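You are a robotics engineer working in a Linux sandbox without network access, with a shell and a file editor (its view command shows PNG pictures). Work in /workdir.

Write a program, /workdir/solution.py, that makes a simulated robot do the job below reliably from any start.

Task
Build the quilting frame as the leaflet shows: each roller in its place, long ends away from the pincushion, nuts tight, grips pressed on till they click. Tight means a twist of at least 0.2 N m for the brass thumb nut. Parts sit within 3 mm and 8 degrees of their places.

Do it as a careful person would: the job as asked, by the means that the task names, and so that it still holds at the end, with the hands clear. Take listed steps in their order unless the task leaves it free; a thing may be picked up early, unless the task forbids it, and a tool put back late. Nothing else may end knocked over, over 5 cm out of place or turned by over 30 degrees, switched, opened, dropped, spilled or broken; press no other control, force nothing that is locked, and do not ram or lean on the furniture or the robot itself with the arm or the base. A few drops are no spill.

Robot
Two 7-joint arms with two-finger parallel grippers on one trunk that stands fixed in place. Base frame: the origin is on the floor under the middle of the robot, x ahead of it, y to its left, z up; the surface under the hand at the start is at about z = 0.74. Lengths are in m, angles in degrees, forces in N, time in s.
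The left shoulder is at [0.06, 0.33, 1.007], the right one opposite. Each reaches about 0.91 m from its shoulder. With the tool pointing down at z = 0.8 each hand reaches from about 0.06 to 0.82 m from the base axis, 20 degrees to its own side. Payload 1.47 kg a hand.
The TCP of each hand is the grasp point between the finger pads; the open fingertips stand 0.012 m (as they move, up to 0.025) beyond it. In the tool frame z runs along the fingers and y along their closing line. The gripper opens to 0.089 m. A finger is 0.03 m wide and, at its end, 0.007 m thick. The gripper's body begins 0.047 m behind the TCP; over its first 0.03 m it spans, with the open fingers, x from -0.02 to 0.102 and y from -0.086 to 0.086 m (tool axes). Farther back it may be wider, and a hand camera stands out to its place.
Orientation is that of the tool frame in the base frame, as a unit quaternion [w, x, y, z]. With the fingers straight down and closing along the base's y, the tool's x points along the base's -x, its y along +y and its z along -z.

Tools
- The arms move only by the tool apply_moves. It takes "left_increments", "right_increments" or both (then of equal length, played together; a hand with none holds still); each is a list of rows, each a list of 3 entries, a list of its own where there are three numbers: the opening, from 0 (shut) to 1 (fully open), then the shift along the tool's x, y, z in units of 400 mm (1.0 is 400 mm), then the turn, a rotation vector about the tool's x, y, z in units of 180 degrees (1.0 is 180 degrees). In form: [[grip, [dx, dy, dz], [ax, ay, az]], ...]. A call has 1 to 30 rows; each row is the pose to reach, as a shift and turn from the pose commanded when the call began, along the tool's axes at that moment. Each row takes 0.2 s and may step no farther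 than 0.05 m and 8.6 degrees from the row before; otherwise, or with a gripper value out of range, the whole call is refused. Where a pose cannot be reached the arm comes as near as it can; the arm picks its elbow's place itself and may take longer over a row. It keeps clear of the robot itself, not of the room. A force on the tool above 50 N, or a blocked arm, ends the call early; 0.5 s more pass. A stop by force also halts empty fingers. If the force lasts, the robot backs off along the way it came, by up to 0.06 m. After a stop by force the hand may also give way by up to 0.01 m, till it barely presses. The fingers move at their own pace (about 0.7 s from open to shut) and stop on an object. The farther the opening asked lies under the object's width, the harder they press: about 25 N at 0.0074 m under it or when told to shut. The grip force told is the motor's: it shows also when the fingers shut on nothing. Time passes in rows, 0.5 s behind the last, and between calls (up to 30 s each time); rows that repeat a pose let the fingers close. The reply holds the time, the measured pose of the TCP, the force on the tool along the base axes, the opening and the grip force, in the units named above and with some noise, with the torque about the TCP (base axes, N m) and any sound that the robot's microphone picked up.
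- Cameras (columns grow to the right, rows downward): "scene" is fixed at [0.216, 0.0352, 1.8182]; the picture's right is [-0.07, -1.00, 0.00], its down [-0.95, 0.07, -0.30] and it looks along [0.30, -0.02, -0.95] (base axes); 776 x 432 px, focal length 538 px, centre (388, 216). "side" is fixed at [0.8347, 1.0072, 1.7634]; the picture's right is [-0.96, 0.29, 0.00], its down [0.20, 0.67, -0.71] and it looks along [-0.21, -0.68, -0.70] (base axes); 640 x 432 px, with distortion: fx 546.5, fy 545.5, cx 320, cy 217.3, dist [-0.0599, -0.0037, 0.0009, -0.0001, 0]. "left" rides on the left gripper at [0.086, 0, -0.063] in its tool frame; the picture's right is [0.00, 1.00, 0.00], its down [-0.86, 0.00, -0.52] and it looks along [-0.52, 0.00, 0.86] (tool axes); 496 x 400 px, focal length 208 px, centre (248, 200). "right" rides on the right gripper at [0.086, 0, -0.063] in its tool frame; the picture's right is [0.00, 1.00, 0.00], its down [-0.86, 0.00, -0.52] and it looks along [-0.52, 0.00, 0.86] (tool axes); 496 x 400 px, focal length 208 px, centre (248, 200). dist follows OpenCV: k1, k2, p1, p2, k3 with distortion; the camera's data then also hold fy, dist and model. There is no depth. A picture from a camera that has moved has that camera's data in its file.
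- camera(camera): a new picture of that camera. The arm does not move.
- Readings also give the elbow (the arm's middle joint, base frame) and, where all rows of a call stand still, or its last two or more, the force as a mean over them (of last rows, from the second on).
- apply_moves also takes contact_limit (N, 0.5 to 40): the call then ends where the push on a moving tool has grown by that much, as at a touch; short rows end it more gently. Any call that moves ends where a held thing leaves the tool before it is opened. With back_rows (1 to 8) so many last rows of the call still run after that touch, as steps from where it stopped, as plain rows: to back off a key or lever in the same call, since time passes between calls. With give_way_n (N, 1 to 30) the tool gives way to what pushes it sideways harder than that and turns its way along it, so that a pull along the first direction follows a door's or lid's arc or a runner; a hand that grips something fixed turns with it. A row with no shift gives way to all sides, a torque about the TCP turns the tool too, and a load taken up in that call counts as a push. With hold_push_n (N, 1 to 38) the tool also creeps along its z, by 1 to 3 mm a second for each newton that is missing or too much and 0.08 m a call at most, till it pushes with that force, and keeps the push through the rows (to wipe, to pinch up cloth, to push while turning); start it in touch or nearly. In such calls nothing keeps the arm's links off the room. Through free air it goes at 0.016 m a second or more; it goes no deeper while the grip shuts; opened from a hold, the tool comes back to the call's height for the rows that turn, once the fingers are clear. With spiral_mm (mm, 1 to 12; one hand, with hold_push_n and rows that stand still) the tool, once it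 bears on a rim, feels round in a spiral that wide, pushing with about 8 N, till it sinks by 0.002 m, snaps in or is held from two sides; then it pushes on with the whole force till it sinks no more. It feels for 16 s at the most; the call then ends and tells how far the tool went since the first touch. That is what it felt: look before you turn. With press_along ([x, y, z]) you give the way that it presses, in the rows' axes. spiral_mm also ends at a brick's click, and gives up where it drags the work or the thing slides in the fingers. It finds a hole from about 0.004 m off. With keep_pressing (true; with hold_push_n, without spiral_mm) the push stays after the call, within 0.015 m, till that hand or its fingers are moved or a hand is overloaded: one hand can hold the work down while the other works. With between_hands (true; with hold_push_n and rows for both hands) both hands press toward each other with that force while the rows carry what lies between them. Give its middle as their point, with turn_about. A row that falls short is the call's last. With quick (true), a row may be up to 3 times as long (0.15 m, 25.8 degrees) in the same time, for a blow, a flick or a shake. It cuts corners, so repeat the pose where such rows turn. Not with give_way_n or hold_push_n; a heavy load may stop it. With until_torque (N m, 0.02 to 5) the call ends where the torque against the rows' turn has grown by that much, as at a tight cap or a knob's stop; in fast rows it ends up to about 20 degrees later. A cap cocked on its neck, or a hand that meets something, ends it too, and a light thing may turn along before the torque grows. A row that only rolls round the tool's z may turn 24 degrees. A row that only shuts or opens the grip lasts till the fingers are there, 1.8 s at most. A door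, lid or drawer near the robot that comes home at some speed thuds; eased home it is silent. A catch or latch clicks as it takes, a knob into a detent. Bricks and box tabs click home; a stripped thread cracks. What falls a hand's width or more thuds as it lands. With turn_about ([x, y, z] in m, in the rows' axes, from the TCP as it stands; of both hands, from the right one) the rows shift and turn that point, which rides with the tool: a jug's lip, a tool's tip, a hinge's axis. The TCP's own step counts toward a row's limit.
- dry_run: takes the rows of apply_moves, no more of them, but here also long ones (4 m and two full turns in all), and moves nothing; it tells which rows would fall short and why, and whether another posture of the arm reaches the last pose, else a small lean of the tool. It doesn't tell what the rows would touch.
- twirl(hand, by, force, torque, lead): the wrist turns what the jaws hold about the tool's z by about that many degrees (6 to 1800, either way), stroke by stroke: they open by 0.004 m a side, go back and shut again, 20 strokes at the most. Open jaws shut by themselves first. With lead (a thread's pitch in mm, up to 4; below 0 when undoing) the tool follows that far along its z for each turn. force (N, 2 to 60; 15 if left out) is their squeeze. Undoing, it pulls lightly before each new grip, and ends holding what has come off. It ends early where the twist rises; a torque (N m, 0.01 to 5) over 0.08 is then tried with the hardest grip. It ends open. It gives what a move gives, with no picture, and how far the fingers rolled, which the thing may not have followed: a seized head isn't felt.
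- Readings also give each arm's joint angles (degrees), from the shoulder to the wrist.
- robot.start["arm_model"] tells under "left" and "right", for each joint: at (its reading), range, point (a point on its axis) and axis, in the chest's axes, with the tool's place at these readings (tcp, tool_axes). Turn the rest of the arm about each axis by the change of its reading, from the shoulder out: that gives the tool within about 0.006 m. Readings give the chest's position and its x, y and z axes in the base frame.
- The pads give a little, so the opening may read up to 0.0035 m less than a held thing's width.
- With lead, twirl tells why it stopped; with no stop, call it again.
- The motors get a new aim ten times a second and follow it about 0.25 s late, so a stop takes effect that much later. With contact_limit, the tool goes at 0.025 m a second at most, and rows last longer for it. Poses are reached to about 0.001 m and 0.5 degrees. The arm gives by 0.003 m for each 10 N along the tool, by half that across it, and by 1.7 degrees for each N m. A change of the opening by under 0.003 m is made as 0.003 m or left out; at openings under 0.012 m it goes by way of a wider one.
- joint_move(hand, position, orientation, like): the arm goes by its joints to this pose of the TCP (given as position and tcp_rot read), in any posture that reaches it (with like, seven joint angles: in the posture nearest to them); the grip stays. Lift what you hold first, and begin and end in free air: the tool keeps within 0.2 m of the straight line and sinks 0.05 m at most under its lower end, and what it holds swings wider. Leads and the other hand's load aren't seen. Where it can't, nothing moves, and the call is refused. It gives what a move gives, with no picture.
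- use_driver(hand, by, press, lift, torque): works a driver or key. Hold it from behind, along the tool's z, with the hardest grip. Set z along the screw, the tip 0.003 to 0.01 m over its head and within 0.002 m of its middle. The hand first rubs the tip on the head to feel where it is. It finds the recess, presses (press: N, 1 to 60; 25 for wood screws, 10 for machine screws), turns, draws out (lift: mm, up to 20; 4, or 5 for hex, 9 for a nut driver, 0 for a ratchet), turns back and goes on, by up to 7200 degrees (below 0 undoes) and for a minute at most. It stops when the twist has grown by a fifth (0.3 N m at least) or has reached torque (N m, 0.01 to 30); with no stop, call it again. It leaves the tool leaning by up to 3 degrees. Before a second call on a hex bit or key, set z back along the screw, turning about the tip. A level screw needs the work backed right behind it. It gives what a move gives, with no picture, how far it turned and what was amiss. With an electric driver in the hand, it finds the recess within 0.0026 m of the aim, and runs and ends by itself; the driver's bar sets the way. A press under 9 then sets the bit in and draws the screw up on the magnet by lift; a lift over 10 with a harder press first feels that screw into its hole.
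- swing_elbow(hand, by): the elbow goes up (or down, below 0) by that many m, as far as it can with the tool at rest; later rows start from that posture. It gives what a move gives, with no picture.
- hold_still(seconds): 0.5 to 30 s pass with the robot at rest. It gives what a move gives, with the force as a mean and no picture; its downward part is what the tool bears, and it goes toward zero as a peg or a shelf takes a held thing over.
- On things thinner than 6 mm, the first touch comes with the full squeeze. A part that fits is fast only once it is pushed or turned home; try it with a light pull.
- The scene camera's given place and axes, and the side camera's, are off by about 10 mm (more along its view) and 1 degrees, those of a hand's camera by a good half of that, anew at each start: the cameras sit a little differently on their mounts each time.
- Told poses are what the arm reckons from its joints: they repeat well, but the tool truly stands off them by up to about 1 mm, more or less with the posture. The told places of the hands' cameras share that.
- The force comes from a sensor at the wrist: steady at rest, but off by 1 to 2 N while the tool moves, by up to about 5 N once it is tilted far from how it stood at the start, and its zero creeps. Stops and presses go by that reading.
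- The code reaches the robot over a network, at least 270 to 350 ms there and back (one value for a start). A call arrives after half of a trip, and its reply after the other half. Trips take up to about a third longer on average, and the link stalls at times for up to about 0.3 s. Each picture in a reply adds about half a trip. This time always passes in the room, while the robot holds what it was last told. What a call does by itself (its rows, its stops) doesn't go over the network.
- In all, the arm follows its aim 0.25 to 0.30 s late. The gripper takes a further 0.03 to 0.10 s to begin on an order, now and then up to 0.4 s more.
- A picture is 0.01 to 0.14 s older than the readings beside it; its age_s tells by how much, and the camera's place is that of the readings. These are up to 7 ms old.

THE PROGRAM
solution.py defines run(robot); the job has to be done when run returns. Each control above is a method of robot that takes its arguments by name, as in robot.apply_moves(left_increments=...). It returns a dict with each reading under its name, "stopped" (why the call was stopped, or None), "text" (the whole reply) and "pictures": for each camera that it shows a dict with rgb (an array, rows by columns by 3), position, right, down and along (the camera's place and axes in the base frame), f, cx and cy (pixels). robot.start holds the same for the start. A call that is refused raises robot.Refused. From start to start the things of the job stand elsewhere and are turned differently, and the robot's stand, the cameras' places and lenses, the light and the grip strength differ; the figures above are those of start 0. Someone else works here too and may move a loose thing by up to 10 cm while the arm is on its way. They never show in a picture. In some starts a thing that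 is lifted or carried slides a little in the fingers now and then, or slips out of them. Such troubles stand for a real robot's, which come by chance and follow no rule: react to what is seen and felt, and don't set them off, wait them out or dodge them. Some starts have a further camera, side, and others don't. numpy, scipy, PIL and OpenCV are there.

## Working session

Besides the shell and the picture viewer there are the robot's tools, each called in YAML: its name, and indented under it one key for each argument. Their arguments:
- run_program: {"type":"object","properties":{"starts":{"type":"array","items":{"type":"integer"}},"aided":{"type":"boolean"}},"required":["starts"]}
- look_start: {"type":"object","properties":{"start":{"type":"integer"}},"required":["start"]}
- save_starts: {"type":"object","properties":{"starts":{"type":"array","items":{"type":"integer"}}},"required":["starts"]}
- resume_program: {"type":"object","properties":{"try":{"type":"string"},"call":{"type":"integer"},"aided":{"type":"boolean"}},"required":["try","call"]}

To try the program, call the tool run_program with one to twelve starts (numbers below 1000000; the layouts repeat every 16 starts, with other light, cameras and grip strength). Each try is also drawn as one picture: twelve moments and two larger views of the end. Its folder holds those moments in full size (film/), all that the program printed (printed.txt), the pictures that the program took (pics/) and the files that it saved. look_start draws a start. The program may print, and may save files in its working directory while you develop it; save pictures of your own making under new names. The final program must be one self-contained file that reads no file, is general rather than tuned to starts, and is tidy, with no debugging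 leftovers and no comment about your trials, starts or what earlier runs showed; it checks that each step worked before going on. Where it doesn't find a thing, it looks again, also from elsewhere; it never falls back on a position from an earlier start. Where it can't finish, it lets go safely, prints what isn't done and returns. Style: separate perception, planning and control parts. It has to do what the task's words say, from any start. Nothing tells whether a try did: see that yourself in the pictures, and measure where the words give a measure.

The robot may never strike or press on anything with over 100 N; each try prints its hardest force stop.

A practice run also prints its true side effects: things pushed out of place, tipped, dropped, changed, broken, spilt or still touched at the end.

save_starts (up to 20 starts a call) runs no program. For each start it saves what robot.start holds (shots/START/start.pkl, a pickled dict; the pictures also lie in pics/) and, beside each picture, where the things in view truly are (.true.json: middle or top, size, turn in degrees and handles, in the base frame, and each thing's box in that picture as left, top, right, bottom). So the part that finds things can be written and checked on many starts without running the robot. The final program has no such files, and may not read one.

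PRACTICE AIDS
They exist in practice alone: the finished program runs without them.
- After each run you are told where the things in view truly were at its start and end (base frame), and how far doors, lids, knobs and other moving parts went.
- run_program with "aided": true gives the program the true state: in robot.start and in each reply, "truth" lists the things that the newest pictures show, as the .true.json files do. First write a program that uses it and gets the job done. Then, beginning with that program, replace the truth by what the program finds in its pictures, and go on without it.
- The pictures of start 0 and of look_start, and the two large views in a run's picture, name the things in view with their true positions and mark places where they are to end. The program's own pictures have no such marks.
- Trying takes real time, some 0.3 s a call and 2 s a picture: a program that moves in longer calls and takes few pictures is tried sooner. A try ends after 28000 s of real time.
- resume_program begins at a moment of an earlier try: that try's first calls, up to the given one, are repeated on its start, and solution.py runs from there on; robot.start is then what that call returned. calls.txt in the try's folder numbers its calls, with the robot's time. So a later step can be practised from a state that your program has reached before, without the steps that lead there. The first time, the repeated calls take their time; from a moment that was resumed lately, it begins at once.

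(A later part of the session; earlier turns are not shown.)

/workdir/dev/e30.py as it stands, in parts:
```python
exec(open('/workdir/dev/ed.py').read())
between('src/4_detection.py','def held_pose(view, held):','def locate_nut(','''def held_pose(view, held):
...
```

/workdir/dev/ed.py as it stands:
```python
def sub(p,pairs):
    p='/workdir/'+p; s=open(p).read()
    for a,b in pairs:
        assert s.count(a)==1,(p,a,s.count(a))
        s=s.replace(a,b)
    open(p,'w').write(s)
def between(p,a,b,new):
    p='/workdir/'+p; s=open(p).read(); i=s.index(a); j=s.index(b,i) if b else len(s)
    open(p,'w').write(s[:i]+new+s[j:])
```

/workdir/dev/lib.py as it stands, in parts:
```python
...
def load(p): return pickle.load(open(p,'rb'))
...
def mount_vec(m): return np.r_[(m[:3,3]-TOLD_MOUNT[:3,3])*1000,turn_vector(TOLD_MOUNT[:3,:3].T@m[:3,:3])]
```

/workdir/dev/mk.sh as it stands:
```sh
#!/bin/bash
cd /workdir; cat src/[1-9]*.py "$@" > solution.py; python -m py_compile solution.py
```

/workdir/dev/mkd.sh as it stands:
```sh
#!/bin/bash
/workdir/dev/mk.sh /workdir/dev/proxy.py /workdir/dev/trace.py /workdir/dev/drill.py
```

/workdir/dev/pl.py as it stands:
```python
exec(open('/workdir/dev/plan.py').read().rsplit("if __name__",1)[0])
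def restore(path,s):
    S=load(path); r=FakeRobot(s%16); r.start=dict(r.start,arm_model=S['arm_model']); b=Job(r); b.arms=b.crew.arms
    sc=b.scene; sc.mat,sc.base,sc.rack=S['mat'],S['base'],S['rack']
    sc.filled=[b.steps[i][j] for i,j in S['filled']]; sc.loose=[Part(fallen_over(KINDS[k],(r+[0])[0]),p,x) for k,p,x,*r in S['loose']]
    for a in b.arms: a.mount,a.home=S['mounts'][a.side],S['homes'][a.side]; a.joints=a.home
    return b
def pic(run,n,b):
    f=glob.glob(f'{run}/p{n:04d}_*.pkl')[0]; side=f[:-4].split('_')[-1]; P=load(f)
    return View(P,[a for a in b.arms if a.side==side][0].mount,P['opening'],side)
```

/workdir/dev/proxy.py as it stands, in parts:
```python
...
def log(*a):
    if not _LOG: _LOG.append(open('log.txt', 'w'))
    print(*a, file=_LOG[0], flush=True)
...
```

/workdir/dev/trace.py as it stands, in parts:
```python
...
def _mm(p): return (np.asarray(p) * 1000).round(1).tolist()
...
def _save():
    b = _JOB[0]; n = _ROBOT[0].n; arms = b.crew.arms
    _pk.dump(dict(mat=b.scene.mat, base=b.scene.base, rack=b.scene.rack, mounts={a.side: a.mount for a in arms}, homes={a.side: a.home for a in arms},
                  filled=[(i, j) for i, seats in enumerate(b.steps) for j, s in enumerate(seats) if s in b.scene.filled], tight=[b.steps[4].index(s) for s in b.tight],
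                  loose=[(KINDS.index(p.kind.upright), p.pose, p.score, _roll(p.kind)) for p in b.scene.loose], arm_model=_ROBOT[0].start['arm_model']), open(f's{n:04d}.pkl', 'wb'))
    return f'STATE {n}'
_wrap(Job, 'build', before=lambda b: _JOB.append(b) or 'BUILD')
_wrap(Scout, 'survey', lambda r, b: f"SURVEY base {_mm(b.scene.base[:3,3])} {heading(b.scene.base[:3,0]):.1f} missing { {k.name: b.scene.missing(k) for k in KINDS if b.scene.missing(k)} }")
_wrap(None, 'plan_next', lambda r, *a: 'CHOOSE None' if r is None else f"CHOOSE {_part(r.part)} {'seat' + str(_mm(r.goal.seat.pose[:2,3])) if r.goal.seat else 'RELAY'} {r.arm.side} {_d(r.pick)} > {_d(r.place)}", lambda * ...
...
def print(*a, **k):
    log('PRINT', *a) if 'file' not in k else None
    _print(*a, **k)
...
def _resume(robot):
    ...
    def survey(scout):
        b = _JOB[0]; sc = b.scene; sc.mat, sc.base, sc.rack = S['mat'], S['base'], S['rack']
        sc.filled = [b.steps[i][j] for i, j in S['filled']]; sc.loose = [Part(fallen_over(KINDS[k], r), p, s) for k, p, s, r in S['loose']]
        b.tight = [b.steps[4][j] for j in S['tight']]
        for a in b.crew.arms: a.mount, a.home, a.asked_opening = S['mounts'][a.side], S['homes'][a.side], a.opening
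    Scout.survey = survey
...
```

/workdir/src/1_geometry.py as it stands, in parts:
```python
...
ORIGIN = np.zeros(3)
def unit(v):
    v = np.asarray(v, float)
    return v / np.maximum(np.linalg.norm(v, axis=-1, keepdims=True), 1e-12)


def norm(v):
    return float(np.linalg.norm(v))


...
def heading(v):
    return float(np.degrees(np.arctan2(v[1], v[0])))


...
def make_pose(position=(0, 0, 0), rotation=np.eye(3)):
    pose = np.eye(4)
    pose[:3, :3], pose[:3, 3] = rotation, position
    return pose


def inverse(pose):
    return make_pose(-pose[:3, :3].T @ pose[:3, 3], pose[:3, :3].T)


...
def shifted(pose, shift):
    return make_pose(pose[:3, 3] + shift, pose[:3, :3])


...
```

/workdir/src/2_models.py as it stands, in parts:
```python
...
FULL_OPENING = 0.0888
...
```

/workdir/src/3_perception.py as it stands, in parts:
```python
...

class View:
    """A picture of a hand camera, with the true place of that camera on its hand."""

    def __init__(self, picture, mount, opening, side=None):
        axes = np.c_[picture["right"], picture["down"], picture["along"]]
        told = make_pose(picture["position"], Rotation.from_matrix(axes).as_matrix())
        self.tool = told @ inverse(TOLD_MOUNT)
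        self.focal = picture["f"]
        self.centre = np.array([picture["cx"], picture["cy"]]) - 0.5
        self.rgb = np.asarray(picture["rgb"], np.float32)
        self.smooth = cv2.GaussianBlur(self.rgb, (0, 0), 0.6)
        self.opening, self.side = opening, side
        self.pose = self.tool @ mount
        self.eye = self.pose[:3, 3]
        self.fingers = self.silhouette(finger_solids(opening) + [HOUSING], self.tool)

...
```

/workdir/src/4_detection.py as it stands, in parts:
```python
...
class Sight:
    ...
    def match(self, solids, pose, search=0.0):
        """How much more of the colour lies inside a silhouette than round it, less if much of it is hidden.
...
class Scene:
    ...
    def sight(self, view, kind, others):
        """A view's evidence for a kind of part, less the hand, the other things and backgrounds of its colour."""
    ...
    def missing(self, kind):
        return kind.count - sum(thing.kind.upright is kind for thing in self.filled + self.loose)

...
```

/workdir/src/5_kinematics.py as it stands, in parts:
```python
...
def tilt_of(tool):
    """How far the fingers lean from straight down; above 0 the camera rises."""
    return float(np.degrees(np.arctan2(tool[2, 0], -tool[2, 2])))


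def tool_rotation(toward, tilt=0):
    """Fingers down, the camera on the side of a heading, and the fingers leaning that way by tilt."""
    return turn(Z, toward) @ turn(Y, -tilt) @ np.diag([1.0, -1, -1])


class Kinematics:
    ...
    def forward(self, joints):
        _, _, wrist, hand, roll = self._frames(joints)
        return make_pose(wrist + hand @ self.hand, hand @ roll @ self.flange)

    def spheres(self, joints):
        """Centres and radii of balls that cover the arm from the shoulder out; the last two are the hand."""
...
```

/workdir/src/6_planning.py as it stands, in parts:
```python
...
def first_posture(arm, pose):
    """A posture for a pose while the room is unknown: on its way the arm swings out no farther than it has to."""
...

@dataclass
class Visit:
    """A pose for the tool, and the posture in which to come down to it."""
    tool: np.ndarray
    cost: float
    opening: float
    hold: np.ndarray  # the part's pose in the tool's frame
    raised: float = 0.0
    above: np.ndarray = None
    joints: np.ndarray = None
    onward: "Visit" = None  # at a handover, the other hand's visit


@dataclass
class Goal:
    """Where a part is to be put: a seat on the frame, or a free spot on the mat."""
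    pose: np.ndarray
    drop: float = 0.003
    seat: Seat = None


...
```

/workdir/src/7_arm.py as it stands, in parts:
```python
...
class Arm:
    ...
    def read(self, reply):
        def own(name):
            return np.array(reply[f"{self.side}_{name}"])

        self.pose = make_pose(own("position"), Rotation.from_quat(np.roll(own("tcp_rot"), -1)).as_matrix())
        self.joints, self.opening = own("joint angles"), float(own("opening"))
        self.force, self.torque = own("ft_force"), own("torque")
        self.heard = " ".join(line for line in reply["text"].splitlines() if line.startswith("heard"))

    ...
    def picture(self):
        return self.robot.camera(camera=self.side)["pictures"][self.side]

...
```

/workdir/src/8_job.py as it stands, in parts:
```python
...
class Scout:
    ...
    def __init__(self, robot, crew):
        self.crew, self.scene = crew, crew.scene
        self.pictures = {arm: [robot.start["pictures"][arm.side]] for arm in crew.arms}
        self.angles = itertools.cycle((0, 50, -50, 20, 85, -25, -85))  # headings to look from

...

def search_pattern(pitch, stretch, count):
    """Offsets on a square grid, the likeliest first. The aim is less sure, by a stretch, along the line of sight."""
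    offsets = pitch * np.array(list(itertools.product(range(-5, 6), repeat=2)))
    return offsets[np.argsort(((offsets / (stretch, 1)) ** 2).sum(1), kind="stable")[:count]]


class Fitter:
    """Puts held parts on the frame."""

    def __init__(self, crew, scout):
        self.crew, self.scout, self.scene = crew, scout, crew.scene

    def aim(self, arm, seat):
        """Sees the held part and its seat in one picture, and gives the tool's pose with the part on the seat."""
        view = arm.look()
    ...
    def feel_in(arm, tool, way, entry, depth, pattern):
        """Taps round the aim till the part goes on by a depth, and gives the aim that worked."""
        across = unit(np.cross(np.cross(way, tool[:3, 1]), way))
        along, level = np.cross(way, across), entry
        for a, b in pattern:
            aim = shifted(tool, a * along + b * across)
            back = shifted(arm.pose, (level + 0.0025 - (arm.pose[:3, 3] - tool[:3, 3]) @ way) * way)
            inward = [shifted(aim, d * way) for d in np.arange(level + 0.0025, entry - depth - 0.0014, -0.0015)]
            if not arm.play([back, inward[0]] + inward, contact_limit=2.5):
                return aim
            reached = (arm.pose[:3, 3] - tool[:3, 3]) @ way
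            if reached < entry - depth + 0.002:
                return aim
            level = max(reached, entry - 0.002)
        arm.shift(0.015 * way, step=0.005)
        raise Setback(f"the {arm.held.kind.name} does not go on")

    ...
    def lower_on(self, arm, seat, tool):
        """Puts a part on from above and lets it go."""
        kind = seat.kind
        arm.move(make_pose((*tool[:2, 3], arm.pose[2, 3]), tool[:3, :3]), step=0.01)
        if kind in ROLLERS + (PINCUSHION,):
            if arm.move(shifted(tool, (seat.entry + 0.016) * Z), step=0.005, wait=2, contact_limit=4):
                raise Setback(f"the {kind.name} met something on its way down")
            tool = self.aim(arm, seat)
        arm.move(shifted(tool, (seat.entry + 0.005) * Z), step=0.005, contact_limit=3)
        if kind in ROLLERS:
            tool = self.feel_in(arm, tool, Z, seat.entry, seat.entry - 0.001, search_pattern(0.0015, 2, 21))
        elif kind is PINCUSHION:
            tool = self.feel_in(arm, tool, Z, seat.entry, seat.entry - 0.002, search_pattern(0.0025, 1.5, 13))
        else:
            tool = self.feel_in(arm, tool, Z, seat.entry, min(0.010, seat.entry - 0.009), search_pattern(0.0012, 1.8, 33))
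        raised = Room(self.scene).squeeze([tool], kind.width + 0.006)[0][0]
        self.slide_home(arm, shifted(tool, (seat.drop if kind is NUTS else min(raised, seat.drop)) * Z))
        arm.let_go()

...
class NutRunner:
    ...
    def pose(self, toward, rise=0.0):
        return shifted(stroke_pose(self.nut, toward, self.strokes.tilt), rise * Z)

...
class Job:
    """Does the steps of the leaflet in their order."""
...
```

```bash
cd /workdir; python dev/felt2.py 021; for f in runs/02[01]_*/log.txt runs/018_*/log.txt; do awk '/TOOK pincushion/{p=1} p&&/FELT/{print FILENAME, $0; p=0}' $f; done | cut -c1-100; grep -n "TOLD_MOUNT\|\.mount\|calibrate_mount\|picture()" src/*.py dev/pl.py dev/det.py dev/lib.py dev/drill.py dev/t1.py dev/heldset.py dev/heldtest.py | cut -c1-170
```

```text
leg 48 shift mean/std -0.28 0.29 felt -0.53 1.07 felt-shift -0.24 1.08 regr [-0.44  0.3 ] | y felt -0.05 0.24
cheek 24 shift mean/std -0.19 0.55 felt -0.2 0.89 felt-shift -0.01 0.89 regr [-0.1   0.52] | y felt -0.1 0.59
roller 36 shift mean/std -0.28 0.46 felt -0.17 0.77 felt-shift 0.11 0.97 regr [-0.26 -0.32] | y felt 0.0 0.0
bar 24 shift mean/std -0.24 0.45 felt -0.0 0.59 felt-shift 0.24 0.62 regr [0.1  0.43] | y felt -0.05 0.24
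nut 48 shift mean/std -0.23 0.25 felt -0.5 0.77 felt-shift -0.27 0.8 regr [-0.49  0.06] | y felt -0.02 0.17
grip 36 shift mean/std -0.26 0.39 felt 0.39 0.86 felt-shift 0.65 0.76 regr [0.66 1.04] | y felt -0.08 0.46
pincushion 12 shift mean/std -0.27 0.3 felt -0.21 1.23 felt-shift 0.06 1.29 regr [-0.31 -0.37] | y felt -0.21 0.69
leg 49:-0.4/-1.2 49:-0.6/0.0 49:-0.7/-1.2 49:-0.3/-1.2 50:-0.7/0.0 50:-0.3/0.0 50:0.3/0.0 50:-0.1/0.0 51:-0.4/-1.2 51:-0.2/-1.2 51:-0.4/-1.2 51:-0.4/0.0 52:-0.1/-1.2 52:-0.7/2.4 52:-0.3/0.0 52:0.1/0.0 53:0.2/0.0 53:-0.7/0.0 53:0.1/-1.2 53:-0.6/0.0 54:0.0/0.0 54:-0.2/0.0 54:-0.3/-1.2 54:0.0/-1.2 55:-0.6/-1.2 55:-0.4/0.0 55:-0.6/1.2 55:-0.4/-1.2 56:-0.3/-1.2 56:0.1/0.0 56:0.4/-1.2 56:-0.1/0.0 58:-0.8/-2.4 58:-0.2/-1.2 58:-0.3/-1.2 58:0.1/-2.4 59:-0.3/-1.2 59:-0.5/-2.4 59:0.1/0.0 59:0.1/3.6 60:-0.6/-1.2 60:-0.6/0.0 60:-0.5/-1.2 60:-0.4/-1.2 61:-0.4/0.0 61:-0.3/0.0 61:-0.3/-1.2 61:-0.2/0.0
nut 49:-0.5/-1.2 49:0.1/0.0 49:-0.3/-1.2 49:-0.2/0.0 50:0.1/0.0 50:-0.6/0.0 50:-0.1/-1.2 50:0.0/-1.2 51:-0.3/0.0 51:0.1/-1.2 51:-0.2/-1.2 51:0.0/0.0 52:-0.4/0.0 52:-0.3/0.0 52:-0.3/-1.2 52:-0.5/-1.2 53:-0.6/0.0 53:0.1/0.0 53:-0.2/-2.4 53:-0.1/-1.2 54:-0.3/-1.2 54:-0.5/0.0 54:-0.6/-1.2 54:-0.5/0.0 55:0.1/0.0 55:0.0/0.0 55:-0.2/-1.2 55:-0.2/-1.2 56:-0.2/-1.2 56:0.1/0.0 56:-0.2/0.0 56:-0.1/-1.2 58:-0.5/0.0 58:-0.1/0.0 58:0.0/0.0 58:-0.1/1.2 59:-0.6/-1.2 59:-0.7/-1.2 59:0.1/-2.4 59:-0.4/0.0 60:-0.5/0.0 60:-0.3/0.0 60:-0.4/0.0 60:-0.4/-1.2 61:0.4/0.0 61:-0.6/1.2 61:0.2/0.0 61:-0.3/0.0
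grip 49:-0.5/0.0 49:-0.1/0.0 49:-0.5/0.0 50:-0.7/0.0 50:-0.3/0.0 50:-0.3/0.0 51:-0.5/0.0 51:-0.3/0.0 51:-0.3/-1.4 52:-0.2/0.0 52:0.1/0.0 52:-0.1/1.4 53:-0.4/0.0 53:0.3/0.0 53:-0.4/0.0 54:-0.9/0.0 54:0.2/1.4 54:-0.3/0.0 55:-0.4/1.4 55:0.1/1.4 55:-0.5/0.0 56:0.1/1.4 56:0.3/2.8 56:0.1/2.8 58:-0.2/0.0 58:0.4/0.0 58:-0.5/0.0 59:-0.7/0.0 59:-0.5/1.4 59:-0.5/0.0 60:-0.4/0.0 60:-0.4/0.0 60:-0.5/0.0 61:1.0/1.4 61:-0.9/0.0 61:-0.8/0.0
runs/020_start37/log.txt  FELT offset(tool) [0.0, 0.0, 0.0] n=763 
runs/020_start38/log.txt  FELT offset(tool) [0.0, 0.0, 0.0] n=791 
runs/020_start40/log.txt  FELT offset(tool) [0.0, 0.0, 0.0] n=900 
runs/020_start42/log.txt  FELT offset(tool) [0.0, 0.0, 0.0] n=794 
runs/020_start800000/log.txt  FELT offset(tool) [0.0, 0.0, 0.0] n=821 
runs/020_start800003/log.txt  FELT offset(tool) [0.0, 0.0, 0.0] n=797 
runs/021_start49/log.txt  FELT offset(tool) [0.0, 0.0, 0.0] n=770 
runs/021_start50/log.txt  FELT offset(tool) [-2.5, -2.5, 0.0] n=793 
runs/021_start51/log.txt  FELT offset(tool) [0.0, 0.0, 0.0] n=801 
runs/021_start52/log.txt  FELT offset(tool) [0.0, 0.0, 0.0] n=864 
runs/021_start53/log.txt  FELT offset(tool) [0.0, 0.0, 0.0] n=741 
runs/021_start54/log.txt  FELT offset(tool) [0.0, 0.0, 0.0] n=797 
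runs/021_start55/log.txt  FELT offset(tool) [0.0, 0.0, 0.0] n=793 
runs/021_start56/log.txt  FELT offset(tool) [2.3, -0.0, 0.9] n=1042 
runs/021_start58/log.txt  FELT offset(tool) [-2.5, 0.0, 0.0] n=849 
runs/021_start59/log.txt  FELT offset(tool) [0.0, 0.0, 0.0] n=848 
runs/021_start60/log.txt  FELT offset(tool) [0.0, 0.0, 0.0] n=808 
runs/021_start61/log.txt  FELT offset(tool) [0.0, 0.0, 0.0] n=832 
runs/018_start19/log.txt  FELT offset(tool) [0.0, 0.0, 0.0] n=956 
runs/018_start24/log.txt  FELT offset(tool) [0.0, 0.0, 0.0] n=1142 
src/2_models.py:8:TOLD_MOUNT = make_pose((0.086, 0, -0.063), turn(Y, -31.12) @ turn(Z, 90))
src/3_perception.py:13:        self.tool = told @ inverse(TOLD_MOUNT)
src/3_perception.py:157:def calibrate_mount(pictures):
src/3_perception.py:161:    view = View(dict(pictures[0], rgb=mean), TOLD_MOUNT, FULL_OPENING)
src/3_perception.py:162:    view.pose, view.eye = TOLD_MOUNT, TOLD_MOUNT[:3, 3]
src/3_perception.py:184:    return inverse(hand) @ TOLD_MOUNT
src/6_planning.py:459:        sight = rotation @ TOLD_MOUNT[:3, 2]
src/6_planning.py:460:        pose = make_pose(point + sight * height / sight[2] - rotation @ TOLD_MOUNT[:3, 3], rotation)
src/7_arm.py:39:        self.mount = TOLD_MOUNT
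src/7_arm.py:174:        view = View(self.picture(), self.mount, self.opening, self.side)
src/8_job.py:66:            arm.mount = calibrate_mount(pictures)
src/8_job.py:67:        return [View(picture, arm.mount, FULL_OPENING, arm.side) for arm, pictures in self.pictures.items() for picture in pictures[1:]]
src/8_job.py:75:        self.pictures[arm].append(arm.picture())
src/8_job.py:92:                self.pictures[arm].append(self.crew.look_at(carry(scene.mat, (-0.15, y, 0)), arms=[arm]).picture())
dev/pl.py:6:    for a in b.arms: a.mount,a.home=S['mounts'][a.side],S['homes'][a.side]; a.joints=a.home
dev/pl.py:10:    return View(P,[a for a in b.arms if a.side==side][0].mount,P['opening'],side)
dev/lib.py:18:def mount_vec(m): return np.r_[(m[:3,3]-TOLD_MOUNT[:3,3])*1000,turn_vector(TOLD_MOUNT[:3,:3].T@m[:3,:3])]
```

```bash
cd /workdir; cat > dev/e31.py <<'EOF'
exec(open('/workdir/dev/ed.py').read())
import re
for f in ('src/2_models.py','src/3_perception.py','src/6_planning.py','src/7_arm.py','dev/lib.py'):
    s=open(f).read(); open(f,'w').write(s.replace('TOLD_MOUNT','DESIGN_MOUNT'))
sub('src/3_perception.py',[
('''class View:
    """A picture of a hand camera, with the true place of that camera on its hand."""

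    def __init__(self, picture, mount, opening, side=None):
        axes = np.c_[picture["right"], picture["down"], picture["along"]]
        told = make_pose(picture["position"], Rotation.from_matrix(axes).as_matrix())
        self.tool = told @ inverse(DESIGN_MOUNT)
''','''@dataclass
class Mount:
    """How a camera sits on its hand, and how the place that its pictures tell differs from the design."""
    pose: np.ndarray = field(default_factory=DESIGN_MOUNT.copy)  # the true one, in the tool's frame
    on_hand: np.ndarray = field(default_factory=ORIGIN.copy)  # the part of the difference that turns with the hand
    in_room: np.ndarray = field(default_factory=ORIGIN.copy)  # the part that does not

    def tool(self, picture):
        """The tool's pose when a picture was taken."""
        axes = np.c_[picture["right"], picture["down"], picture["along"]]
        tool = make_pose(picture["position"], Rotation.from_matrix(axes).as_matrix()) @ inverse(DESIGN_MOUNT)
        return shifted(tool, -tool[:3, :3] @ self.on_hand - self.in_room)


class View:
    """A picture of a hand camera, with the true place of that camera."""

    def __init__(self, picture, mount, opening, side=None):
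        self.tool = mount.tool(picture)
'''),
("self.pose = self.tool @ mount\n","self.pose = self.tool @ mount.pose\n"),
('''def calibrate_mount(pictures):
    """Finds how a camera sits on its hand from the outline of the open fingers in a few pictures."""
''','''def camera_on_hand(pictures):
    """Finds a camera's pose in the tool's frame from the outline of the open fingers in a few pictures."""
'''),
("View(dict(pictures[0], rgb=mean), DESIGN_MOUNT, FULL_OPENING)","View(dict(pictures[0], rgb=mean), Mount(), FULL_OPENING)"),
('''    return inverse(hand) @ DESIGN_MOUNT
''','''    return inverse(hand) @ DESIGN_MOUNT


def calibrate_mount(pictures):
    """The mount of a camera, from pictures of a hand that is turned in different ways, each with the TCP as it was read."""
    tools = [Mount().tool(picture) for picture in pictures]
    rows = np.concatenate([np.c_[tool[:3, :3], np.eye(3)] for tool in tools])
    differences = np.concatenate([tool[:3, 3] - picture["tcp"] for tool, picture in zip(tools, pictures)])
    information = np.diag(np.repeat([0.02, 0.5], 3) ** 2)  # the noise of a reading over the likely size of each part
    offsets = np.linalg.solve(rows.T @ rows + information, rows.T @ differences)
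    return Mount(camera_on_hand(pictures), offsets[:3], offsets[3:])
'''),
])
sub('src/7_arm.py',[
("self.mount = DESIGN_MOUNT","self.mount = Mount()"),
('''        self.pose = make_pose(own("position"), Rotation''','''        self.tcp = own("position")  # as measured; the pose is the commanded one wherever that is known
        self.pose = make_pose(self.tcp, Rotation'''),
('''        return self.robot.camera(camera=self.side)["pictures"][self.side]''','''        return dict(self.robot.camera(camera=self.side)["pictures"][self.side], tcp=self.tcp)'''),
])
sub('src/8_job.py',[
('''{arm: [robot.start["pictures"][arm.side]] for arm in crew.arms}''','''{arm: [dict(robot.start["pictures"][arm.side], tcp=arm.tcp)] for arm in crew.arms}'''),
('''        """Taps round the aim till the part goes on by a depth, and gives the aim that worked."""
        across = unit(np.cross(np.cross(way, tool[:3, 1]), way))
        along, level = np.cross(way, across), entry
        for a, b in pattern:
            aim = shifted(tool, a * along + b * across)
''','''        """Taps round the aim till the part goes on by a depth, and gives the aim that worked."""
        across = unit(np.cross(np.cross(way, tool[:3, 1]), way))
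        along, level = np.cross(way, across), entry
        for a, b in pattern:
            aim = shifted(tool, a * along + b * across)
'''),
('''            level = max(reached, entry - 0.002)
''','''            pattern.note(reached)
            level = max(reached, entry - 0.002)
'''),
("seat.entry, seat.entry - 0.002, search_pattern(0.0025, 1.5, 13)","seat.entry, 0.0015, search_pattern(0.0025, 1.5, 13)"),
])
between('src/8_job.py','def search_pattern','class Fitter','''class TapPattern:
    """Offsets on a square grid, the likeliest first. The aim is less sure, by a stretch, along the line of sight."""

    def __init__(self, pitch, stretch, count):
        self.untried = list(pitch * np.array(list(itertools.product(range(-6, 7), repeat=2))))
        self.stretch, self.count = stretch, count
        self.tried, self.heights = [], []

    def note(self, height):
        """Takes down where the last tap ended."""
        self.heights.append(height)

    def centre(self):
        """A tap that sank a little deeper than most has met the hole's edge, so the search goes on round it."""
        sank = self.heights and min(self.heights) < np.median(self.heights) - 0.0006
        return self.tried[int(np.argmin(self.heights))] if sank else 0

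    def __iter__(self):
        for _ in range(self.count):
            distances = np.linalg.norm((np.array(self.untried) - self.centre()) / (self.stretch, 1), axis=1)
            self.tried.append(self.untried.pop(int(distances.argmin())))
            yield self.tried[-1]


''')
s=open('src/8_job.py').read(); open('src/8_job.py','w').write(s.replace('search_pattern(','TapPattern('))
EOF
cat dev/ed.py; python dev/e31.py; grep -n "class TapPattern" -A 28 src/8_job.py; cat dev/pl.py dev/lib.py
```

```text
def sub(p,pairs):
    p='/workdir/'+p; s=open(p).read()
    for a,b in pairs:
        assert s.count(a)==1,(p,a,s.count(a))
        s=s.replace(a,b)
    open(p,'w').write(s)
def between(p,a,b,new):
    p='/workdir/'+p; s=open(p).read(); i=s.index(a); j=s.index(b,i) if b else len(s)
    open(p,'w').write(s[:i]+new+s[j:])
255:class TapPattern:
256-    """Offsets on a square grid, the likeliest first. The aim is less sure, by a stretch, along the line of sight."""
257-
258-    def __init__(self, pitch, stretch, count):
259-        self.untried = list(pitch * np.array(list(itertools.product(range(-6, 7), repeat=2))))
260-        self.stretch, self.count = stretch, count
261-        self.tried, self.heights = [], []
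262-
263-    def note(self, height):
264-        """Takes down where the last tap ended."""
265-        self.heights.append(height)
266-
267-    def centre(self):
268-        """A tap that sank a little deeper than most has met the hole's edge, so the search goes on round it."""
269-        sank = self.heights and min(self.heights) < np.median(self.heights) - 0.0006
270-        return self.tried[int(np.argmin(self.heights))] if sank else 0
271-
272-    def __iter__(self):
273-        for _ in range(self.count):
274-            distances = np.linalg.norm((np.array(self.untried) - self.centre()) / (self.stretch, 1), axis=1)
275-            self.tried.append(self.untried.pop(int(distances.argmin())))
276-            yield self.tried[-1]
277-
278-
279-class Fitter:
280-    """Puts held parts on the frame."""
281-
282-    def __init__(self, crew, scout):
283-        self.crew, self.scout, self.scene = crew, scout, crew.scene
exec(open('/workdir/dev/plan.py').read().rsplit("if __name__",1)[0])
def restore(path,s):
    S=load(path); r=FakeRobot(s%16); r.start=dict(r.start,arm_model=S['arm_model']); b=Job(r); b.arms=b.crew.arms
    sc=b.scene; sc.mat,sc.base,sc.rack=S['mat'],S['base'],S['rack']
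    sc.filled=[b.steps[i][j] for i,j in S['filled']]; sc.loose=[Part(fallen_over(KINDS[k],(r+[0])[0]),p,x) for k,p,x,*r in S['loose']]
    for a in b.arms: a.mount,a.home=S['mounts'][a.side],S['homes'][a.side]; a.joints=a.home
    return b
def pic(run,n,b):
    f=glob.glob(f'{run}/p{n:04d}_*.pkl')[0]; side=f[:-4].split('_')[-1]; P=load(f)
    return View(P,[a for a in b.arms if a.side==side][0].mount,P['opening'],side)
import glob,pickle,sys,time
exec(''.join(open(f).read() for f in sorted(glob.glob('/workdir/src/[1-9]*.py'))))
np.set_printoptions(precision=3,suppress=True,linewidth=170)
def load(p): return pickle.load(open(p,'rb'))
def draw(view,items,sc=3,crop=None,col=(0,255,0)):
    im=cv2.resize(view.rgb.astype(np.uint8),None,fx=sc,fy=sc,interpolation=cv2.INTER_CUBIC); allp=[]
    for sh,pose in items:
        p,t=visible_edges(view,sh,pose); uv=(view.project(p)+0.5)*sc-0.5; allp.append(uv)
        for u in uv: cv2.circle(im,tuple(np.round(u*8).astype(int)),5,col,-1,cv2.LINE_AA,3)
    if crop:
        c=(view.project(carry(items[0][1],items[0][0].middle()))*sc).astype(int); im=cv2.copyMakeBorder(im,crop,crop,crop,crop,0); c=np.clip(c,0,[496*sc,400*sc])
        im=im[c[1]:c[1]+2*crop,c[0]:c[0]+2*crop]
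    return im
def montage(ims,cols,out='/workdir/pics/t.png'):
    h=max(i.shape[0] for i in ims);w=max(i.shape[1] for i in ims); M=np.zeros((h*((len(ims)+cols-1)//cols),w*cols,3),np.uint8)
    for k,i in enumerate(ims): M[k//cols*h:k//cols*h+i.shape[0],k%cols*w:k%cols*w+i.shape[1]]=i
    cv2.imwrite(out,M[...,::-1])
def mount_vec(m): return np.r_[(m[:3,3]-DESIGN_MOUNT[:3,3])*1000,turn_vector(DESIGN_MOUNT[:3,:3].T@m[:3,:3])]
```

```bash
cd /workdir; python - <<'EOF'
exec(open('/workdir/dev/ed.py').read())
sub('dev/trace.py',[("mounts={a.side: a.mount for a in arms}","mounts={a.side: (a.mount.pose, a.mount.on_hand, a.mount.in_room) for a in arms}"),
("= S['mounts'][a.side], S['homes'][a.side], a.opening","= Mount(*S['mounts'][a.side]) if isinstance(S['mounts'][a.side], tuple) else Mount(S['mounts'][a.side]), S['homes'][a.side], a.opening"),
("""if b.scene.missing(k)} }")""","""if b.scene.missing(k)} } mounts {[(_mm(a.mount.pose[:3,3] - DESIGN_MOUNT[:3,3]), _mm(a.mount.on_hand), _mm(a.mount.in_room)) for a in b.crew.arms]}")""")])
sub('dev/pl.py',[("=S['mounts'][a.side],S['homes']","=Mount(*S['mounts'][a.side]) if isinstance(S['mounts'][a.side],tuple) else Mount(S['mounts'][a.side]),S['homes']")])
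EOF
cat > dev/t6.py <<'EOF'
exec(open('/workdir/dev/lib.py').read())
import re
for s in (54,56,58):
    d=f'/workdir/runs/021_start{s}'; S=load(f'/workdir/shots/{s}/start.pkl'); pics={k:[dict(S['pictures'][k],tcp=np.array(S[k+'_position']))] for k in ('left','right')}; last={}
    for l in open(d+'/log.txt'):
        if l.startswith('SURVEY'): break
        m=re.match(r'  #(\d+) t=\S+ (\w+) (\w) .*? p=(\[.*?\])',l)
        if m: last[m.group(3)]=np.array(eval(m.group(4)))/1000
        m=re.match(r'  #(\d+) camera (\w+)',l)
        if m: pics[m.group(2)].append(dict(load(f'{d}/p{int(m.group(1)):04d}_{m.group(2)}.pkl'),tcp=last[m.group(2)[0]]))
    for k,v in pics.items():
        for n in (2,len(v)):
            M=calibrate_mount(v[:n]); print(s,k,n,M.on_hand*1000,M.in_room*1000,mount_vec(M.pose))
R=[]
for f in sorted(glob.glob('/workdir/shots/*/start.pkl'),key=lambda f:int(f.split('/')[-2])):
    S=load(f); s=int(f.split('/')[-2])
    for k in ('left','right'):
        v=mount_vec(camera_on_hand([S['pictures'][k]])); R.append(v)
        if s in(104,152,159,177,150) or np.abs(v[:3]).max()>13: print(s,k,v)
R=np.array(R); print(R.mean(0),R.std(0),R.min(0),R.max(0))
EOF
python dev/t6.py
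```

```text
54 left 2 [ 0.312  0.07  -0.379] [ 1.09  -0.26   0.305] [-2.154 -2.72   5.254  0.047  0.518  0.046]
54 left 4 [ 0.316 -0.036 -0.358] [ 1.091 -0.166  0.295] [-2.265 -2.853  5.116  0.147  0.576  0.036]
54 right 2 [0.159 0.089 0.107] [0.275 0.435 0.077] [-0.732 -1.562 10.713  0.426 -0.246  0.222]
54 right 4 [ 0.215  0.116 -0.245] [ 0.423  0.506 -0.171] [-0.728 -1.647 10.74   0.413 -0.196  0.226]
56 left 2 [3.021 0.177 1.464] [ 1.007 -0.404  0.28 ] [-3.139  2.159 -8.025  0.67  -0.475 -0.351]
56 left 4 [ 3.046 -0.02   1.569] [ 1.018 -0.229  0.218] [-3.171  2.304 -8.041  0.683 -0.537 -0.325]
56 right 2 [ 3.371 -0.075  1.777] [0.214 0.208 0.058] [-5.82  -3.228 -3.452  0.123  0.535  0.265]
56 right 4 [ 3.55  -0.253  1.511] [ 0.352  0.367 -0.229] [-5.822 -3.205 -3.43   0.112  0.529  0.274]
58 left 2 [-0.446  0.158  0.774] [-0.37  -0.853 -0.105] [ 9.786 -5.568 -9.696  0.075 -0.197  0.265]
58 left 4 [-0.659  0.11   1.039] [-0.56  -0.811  0.213] [ 9.726 -5.707 -9.723  0.116 -0.138  0.236]
58 right 2 [ 0.258 -0.176 -0.001] [ 0.433 -0.514  0.121] [ 0.438  1.804  8.745  0.362 -0.19  -0.329]
58 right 4 [ 0.171 -0.064  0.273] [ 0.364 -0.698  0.195] [ 0.422  1.688  8.76   0.353 -0.13  -0.335]
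9 right [13.37   5.832  1.76   0.316 -0.448  0.193]
104 left [ 0.577  4.346 -1.999  0.67   0.032 -0.066]
104 right [10.026  4.949 -9.577  0.029 -0.683 -0.27 ]
117 right [-9.29   1.947 15.001 -0.302  0.123  0.098]
150 left [ 1.536 -0.285  5.104  0.142 -0.715  0.444]
150 right [-4.866  3.076 -5.188 -0.379 -0.894 -0.089]
152 left [-5.904 -3.94   6.039  0.388 -0.224  0.221]
152 right [  7.868   2.289 -10.943   0.704   0.152  -0.1  ]
159 left [  6.694  -3.289 -11.776   0.394   0.371  -0.191]
159 right [ 1.861 -0.606  1.831 -0.18   0.164 -0.371]
177 left [ 0.589  2.621  0.777  0.444 -0.408  0.79 ]
177 right [  5.226  -0.919 -12.625   0.694  -0.276   0.405]
[-0.299 -0.16   0.684  0.14  -0.083 -0.005] [4.304 3.168 5.636 0.37  0.381 0.33 ] [-11.375  -8.705 -12.625  -0.812  -0.977  -0.964] [13.37   7.727 15.001  1.133  0.894  0.79 ]
```

```bash
cd /workdir; cat > dev/t7.py <<'EOF'
exec(open('/workdir/dev/lib.py').read())
import json,collections
C=collections.Counter(); rows={}
for f in sorted(glob.glob('/workdir/shots/*/start.pkl'),key=lambda f:int(f.split('/')[-2])):
    S=load(f); s=int(f.split('/')[-2])
    for k in ('left','right'):
        P=S['pictures'][k]; C[(k,P['f'],P['cx'],P['cy'],np.shape(P['rgb']),tuple(sorted(P)))]+=1
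    C[tuple(sorted(S['pictures']))]+=1
    C[('chest',tuple(np.round(S['chest position'],3)))]+=1
    T=json.load(open(f'/workdir/shots/{s}/pics/000_scene.true.json'))
    T=T if isinstance(T,list) else T.get('things',T)
    b=[t for t in T if 'base' in t['name']]
    rows.setdefault(s%16,set()).add((tuple(b[0]['centre']),b[0].get('yaw'),tuple(np.round(S['left_position'],2)),tuple(np.round(S['right_position'],2))) if b else None)
for k,v in C.items(): print(v,k)
for k,v in sorted(rows.items()): print(k,len(v),[[list(map(float,x)) if isinstance(x,tuple) else x for x in r] for r in list(v)[:2] if r])
EOF
python dev/t7.py
```

```text
96 ('left', 207.9, 248.0, 200.0, (400, 496, 3), ('age_s', 'along', 'cx', 'cy', 'down', 'f', 'position', 'rgb', 'right'))
96 ('right', 207.9, 248.0, 200.0, (400, 496, 3), ('age_s', 'along', 'cx', 'cy', 'down', 'f', 'position', 'rgb', 'right'))
96 ('left', 'right', 'scene', 'side')
96 ('chest', (np.float64(0.0), np.float64(0.0), np.float64(1.007)))
0 6 [[[0.606, 0.162, 0.807], -86.0, [0.43, 0.18, 1.03], [0.43, -0.18, 1.01]], [[0.606, 0.162, 0.807], -86.0, [0.44, 0.13, 1.06], [0.42, -0.2, 1.07]]]
1 6 [[[0.557, 0.088, 0.807], -90.0, [0.44, 0.13, 0.99], [0.49, -0.22, 0.99]], [[0.557, 0.088, 0.807], -90.0, [0.43, 0.16, 1.02], [0.45, -0.28, 1.01]]]
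2 6 [[[0.557, 0.088, 0.807], -90.0, [0.48, 0.24, 1.0], [0.42, -0.2, 1.08]], [[0.557, 0.088, 0.807], -90.0, [0.43, 0.17, 0.99], [0.44, -0.15, 1.04]]]
3 6 [[[0.657, 0.088, 0.807], -90.0, [0.43, 0.17, 1.07], [0.44, -0.13, 1.05]], [[0.657, 0.088, 0.807], -90.0, [0.41, 0.21, 1.03], [0.42, -0.19, 1.02]]]
4 5 [[[0.707, 0.138, 0.807], -90.0, [0.46, 0.27, 1.02], [0.43, -0.16, 1.04]], [[0.707, 0.138, 0.807], -90.0, [0.48, 0.22, 1.01], [0.38, -0.11, 1.08]]]
5 6 [[[0.557, 0.088, 0.807], -90.0, [0.37, 0.14, 1.09], [0.61, -0.27, 1.0]], [[0.557, 0.088, 0.807], -90.0, [0.46, 0.18, 0.99], [0.42, -0.19, 1.02]]]
6 6 [[[0.557, 0.138, 0.807], -90.0, [0.41, 0.21, 1.03], [0.37, -0.12, 1.09]], [[0.557, 0.138, 0.807], -90.0, [0.4, 0.24, 1.05], [0.44, -0.14, 1.0]]]
7 5 [[[0.607, 0.138, 0.807], -90.0, [0.42, 0.2, 1.08], [0.42, -0.19, 1.04]], [[0.607, 0.138, 0.807], -90.0, [0.43, 0.17, 1.01], [0.49, -0.25, 1.0]]]
8 7 [[[0.557, 0.038, 0.807], -90.0, [0.46, 0.02, 1.06], [0.44, -0.36, 1.09]], [[0.557, 0.038, 0.807], -90.0, [0.39, 0.03, 1.1], [0.44, -0.29, 1.0]]]
9 6 [[[0.657, 0.088, 0.807], -90.0, [0.43, 0.16, 1.03], [0.43, -0.16, 1.07]], [[0.657, 0.088, 0.807], -90.0, [0.44, 0.13, 1.03], [0.41, -0.21, 1.02]]]
10 7 [[[0.607, 0.138, 0.807], -90.0, [0.43, 0.18, 1.08], [0.43, -0.17, 1.04]], [[0.607, 0.138, 0.807], -90.0, [0.41, 0.22, 1.1], [0.43, -0.17, 1.0]]]
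11 6 [[[0.557, 0.038, 0.807], -90.0, [0.46, 0.06, 1.01], [0.39, -0.25, 1.07]], [[0.557, 0.038, 0.807], -90.0, [0.45, 0.11, 1.03], [0.42, -0.33, 1.08]]]
12 6 [[[0.557, 0.138, 0.807], -90.0, [0.5, 0.32, 1.0], [0.38, -0.09, 1.07]], [[0.557, 0.138, 0.807], -90.0, [0.42, 0.2, 1.04], [0.44, -0.14, 1.0]]]
13 6 [[[0.668, 0.074, 0.807], -88.0, [0.43, 0.17, 1.06], [0.4, -0.23, 1.07]], [[0.668, 0.074, 0.807], -88.0, [0.44, 0.14, 1.0], [0.41, -0.21, 1.03]]]
14 6 [[[0.657, 0.138, 0.807], -90.0, [0.44, 0.26, 1.0], [0.45, -0.11, 1.03]], [[0.657, 0.138, 0.807], -90.0, [0.35, 0.17, 1.1], [0.45, -0.09, 1.02]]]
15 6 [[[0.607, 0.138, 0.807], -90.0, [0.43, 0.16, 1.02], [0.43, -0.18, 1.05]], [[0.607, 0.138, 0.807], -90.0, [0.42, 0.2, 1.01], [0.42, -0.25, 1.1]]]
```

```bash
cd /workdir; cat > dev/t8.py <<'EOF'
exec(open('/workdir/dev/lib.py').read())
class R_:
    class Refused(Exception): pass
rows=[]
for f in sorted(glob.glob('/workdir/shots/*/start.pkl'),key=lambda f:int(f.split('/')[-2])):
    S=load(f); s=int(f.split('/')[-2]); r=R_(); r.start=S; J=Job(r); L,R=J.crew.arms
    info=[s]
    p0=[(a.pose.copy(),a.joints.copy()) for a in (L,R)]
    worst=9; wall=0; low=9
    for arm,y in ((L,0.28),(R,-0.20)):
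        pose=make_pose((0.42,y,1.05),tool_rotation(0,31))
        for t in ([make_pose(pose[:3,3]+(0.04,0.04,0),arm.pose[:3,:3])] if arm is R else [])+[pose]:
            j=first_posture(arm,t)
            way=np.linspace(arm.joints,j,25); c,rad=arm.kinematics.spheres(way); o,orad=arm.other.kinematics.spheres(arm.other.joints)
            worst=min(worst,(np.linalg.norm(c[...,None,:]-o,axis=-1)-rad[:,None]-orad).min())
            if arm is R: wall=max(wall,(rad-c[...,1]).max())
            low=min(low,min(arm.kinematics.forward(q)[2,3] for q in way))
            arm.joints,arm.pose=j,t
    rows.append((s,worst,wall,low,p0))
rows.sort(key=lambda r:r[1])
def show(r): print(r[0],'apart %.3f wall %.3f low %.3f'%r[1:4],[ (p[:3,3].round(2).tolist(),round(heading(np.cross(p[:3,1],-Z))),round(tilt_of(p))) for p,j in r[4]])
for r in rows[:6]: show(r)
print(); [show(r) for r in sorted(rows,key=lambda r:-r[2])[:6]]
print(); [show(r) for r in sorted(rows,key=lambda r:r[3])[:4]]
print(); [show(r) for r in sorted(rows,key=lambda r:-max(p[0,3] for p,j in r[4]))[:4]]
EOF
python dev/t8.py
```

```text
113 apart 0.075 wall 0.537 low 1.050 [([0.38, 0.09, 1.06], 180, 0), ([0.35, -0.18, 1.1], 180, 0)]
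137 apart 0.086 wall 0.522 low 1.036 [([0.44, 0.13, 1.04], -180, 0), ([0.44, -0.16, 1.04], -180, 0)]
158 apart 0.087 wall 0.456 low 1.020 [([0.35, 0.17, 1.1], 180, 0), ([0.45, -0.09, 1.02], -180, 0)]
170 apart 0.088 wall 0.490 low 1.045 [([0.43, 0.16, 1.04], 180, 0), ([0.37, -0.12, 1.09], 180, 0)]
147 apart 0.088 wall 0.478 low 1.027 [([0.43, 0.17, 1.03], 180, 0), ([0.38, -0.1, 1.09], 180, 0)]
128 apart 0.096 wall 0.481 low 1.017 [([0.44, 0.15, 1.02], 180, 0), ([0.44, -0.15, 1.02], 180, 0)]

107 apart 0.167 wall 0.594 low 0.995 [([0.46, 0.05, 0.99], 180, 0), ([0.45, -0.32, 1.01], -180, 0)]
56 apart 0.097 wall 0.593 low 1.028 [([0.46, 0.03, 1.03], -180, 0), ([0.38, -0.26, 1.07], -180, 0)]
157 apart 0.234 wall 0.592 low 1.050 [([0.44, 0.14, 1.06], 180, 0), ([0.41, -0.29, 1.1], 180, 0)]
141 apart 0.204 wall 0.591 low 1.050 [([0.43, 0.17, 1.06], -180, 0), ([0.4, -0.23, 1.07], 180, 0)]
11 apart 0.230 wall 0.590 low 1.021 [([0.39, 0.05, 1.1], 180, 0), ([0.57, -0.34, 1.02], -180, 0)]
168 apart 0.141 wall 0.588 low 0.996 [([0.39, 0.03, 1.1], -180, 0), ([0.44, -0.29, 1.0], -180, 0)]

6 apart 0.221 wall 0.487 low 0.988 [([0.59, 0.27, 1.0], 180, 0), ([0.43, -0.17, 1.04], -180, 0)]
145 apart 0.156 wall 0.510 low 0.989 [([0.44, 0.13, 0.99], 180, 0), ([0.49, -0.22, 0.99], 180, 0)]
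10 apart 0.233 wall 0.486 low 0.989 [([0.49, 0.21, 0.99], 180, 0), ([0.41, -0.21, 1.05], 180, 0)]
104 apart 0.196 wall 0.454 low 0.992 [([0.46, 0.04, 0.99], -180, 0), ([0.39, -0.34, 1.06], 180, 0)]

5 apart 0.246 wall 0.505 low 0.995 [([0.37, 0.14, 1.09], -180, 0), ([0.61, -0.27, 1.0], -180, 0)]
6 apart 0.221 wall 0.487 low 0.988 [([0.59, 0.27, 1.0], 180, 0), ([0.43, -0.17, 1.04], -180, 0)]
134 apart 0.235 wall 0.492 low 0.994 [([0.57, 0.23, 0.99], 180, 0), ([0.42, -0.18, 1.03], 180, 0)]
11 apart 0.230 wall 0.590 low 1.021 [([0.39, 0.05, 1.1], 180, 0), ([0.57, -0.34, 1.02], -180, 0)]
```

```bash
cd /workdir; dev/mkd.sh
```

```text
(no output)
```

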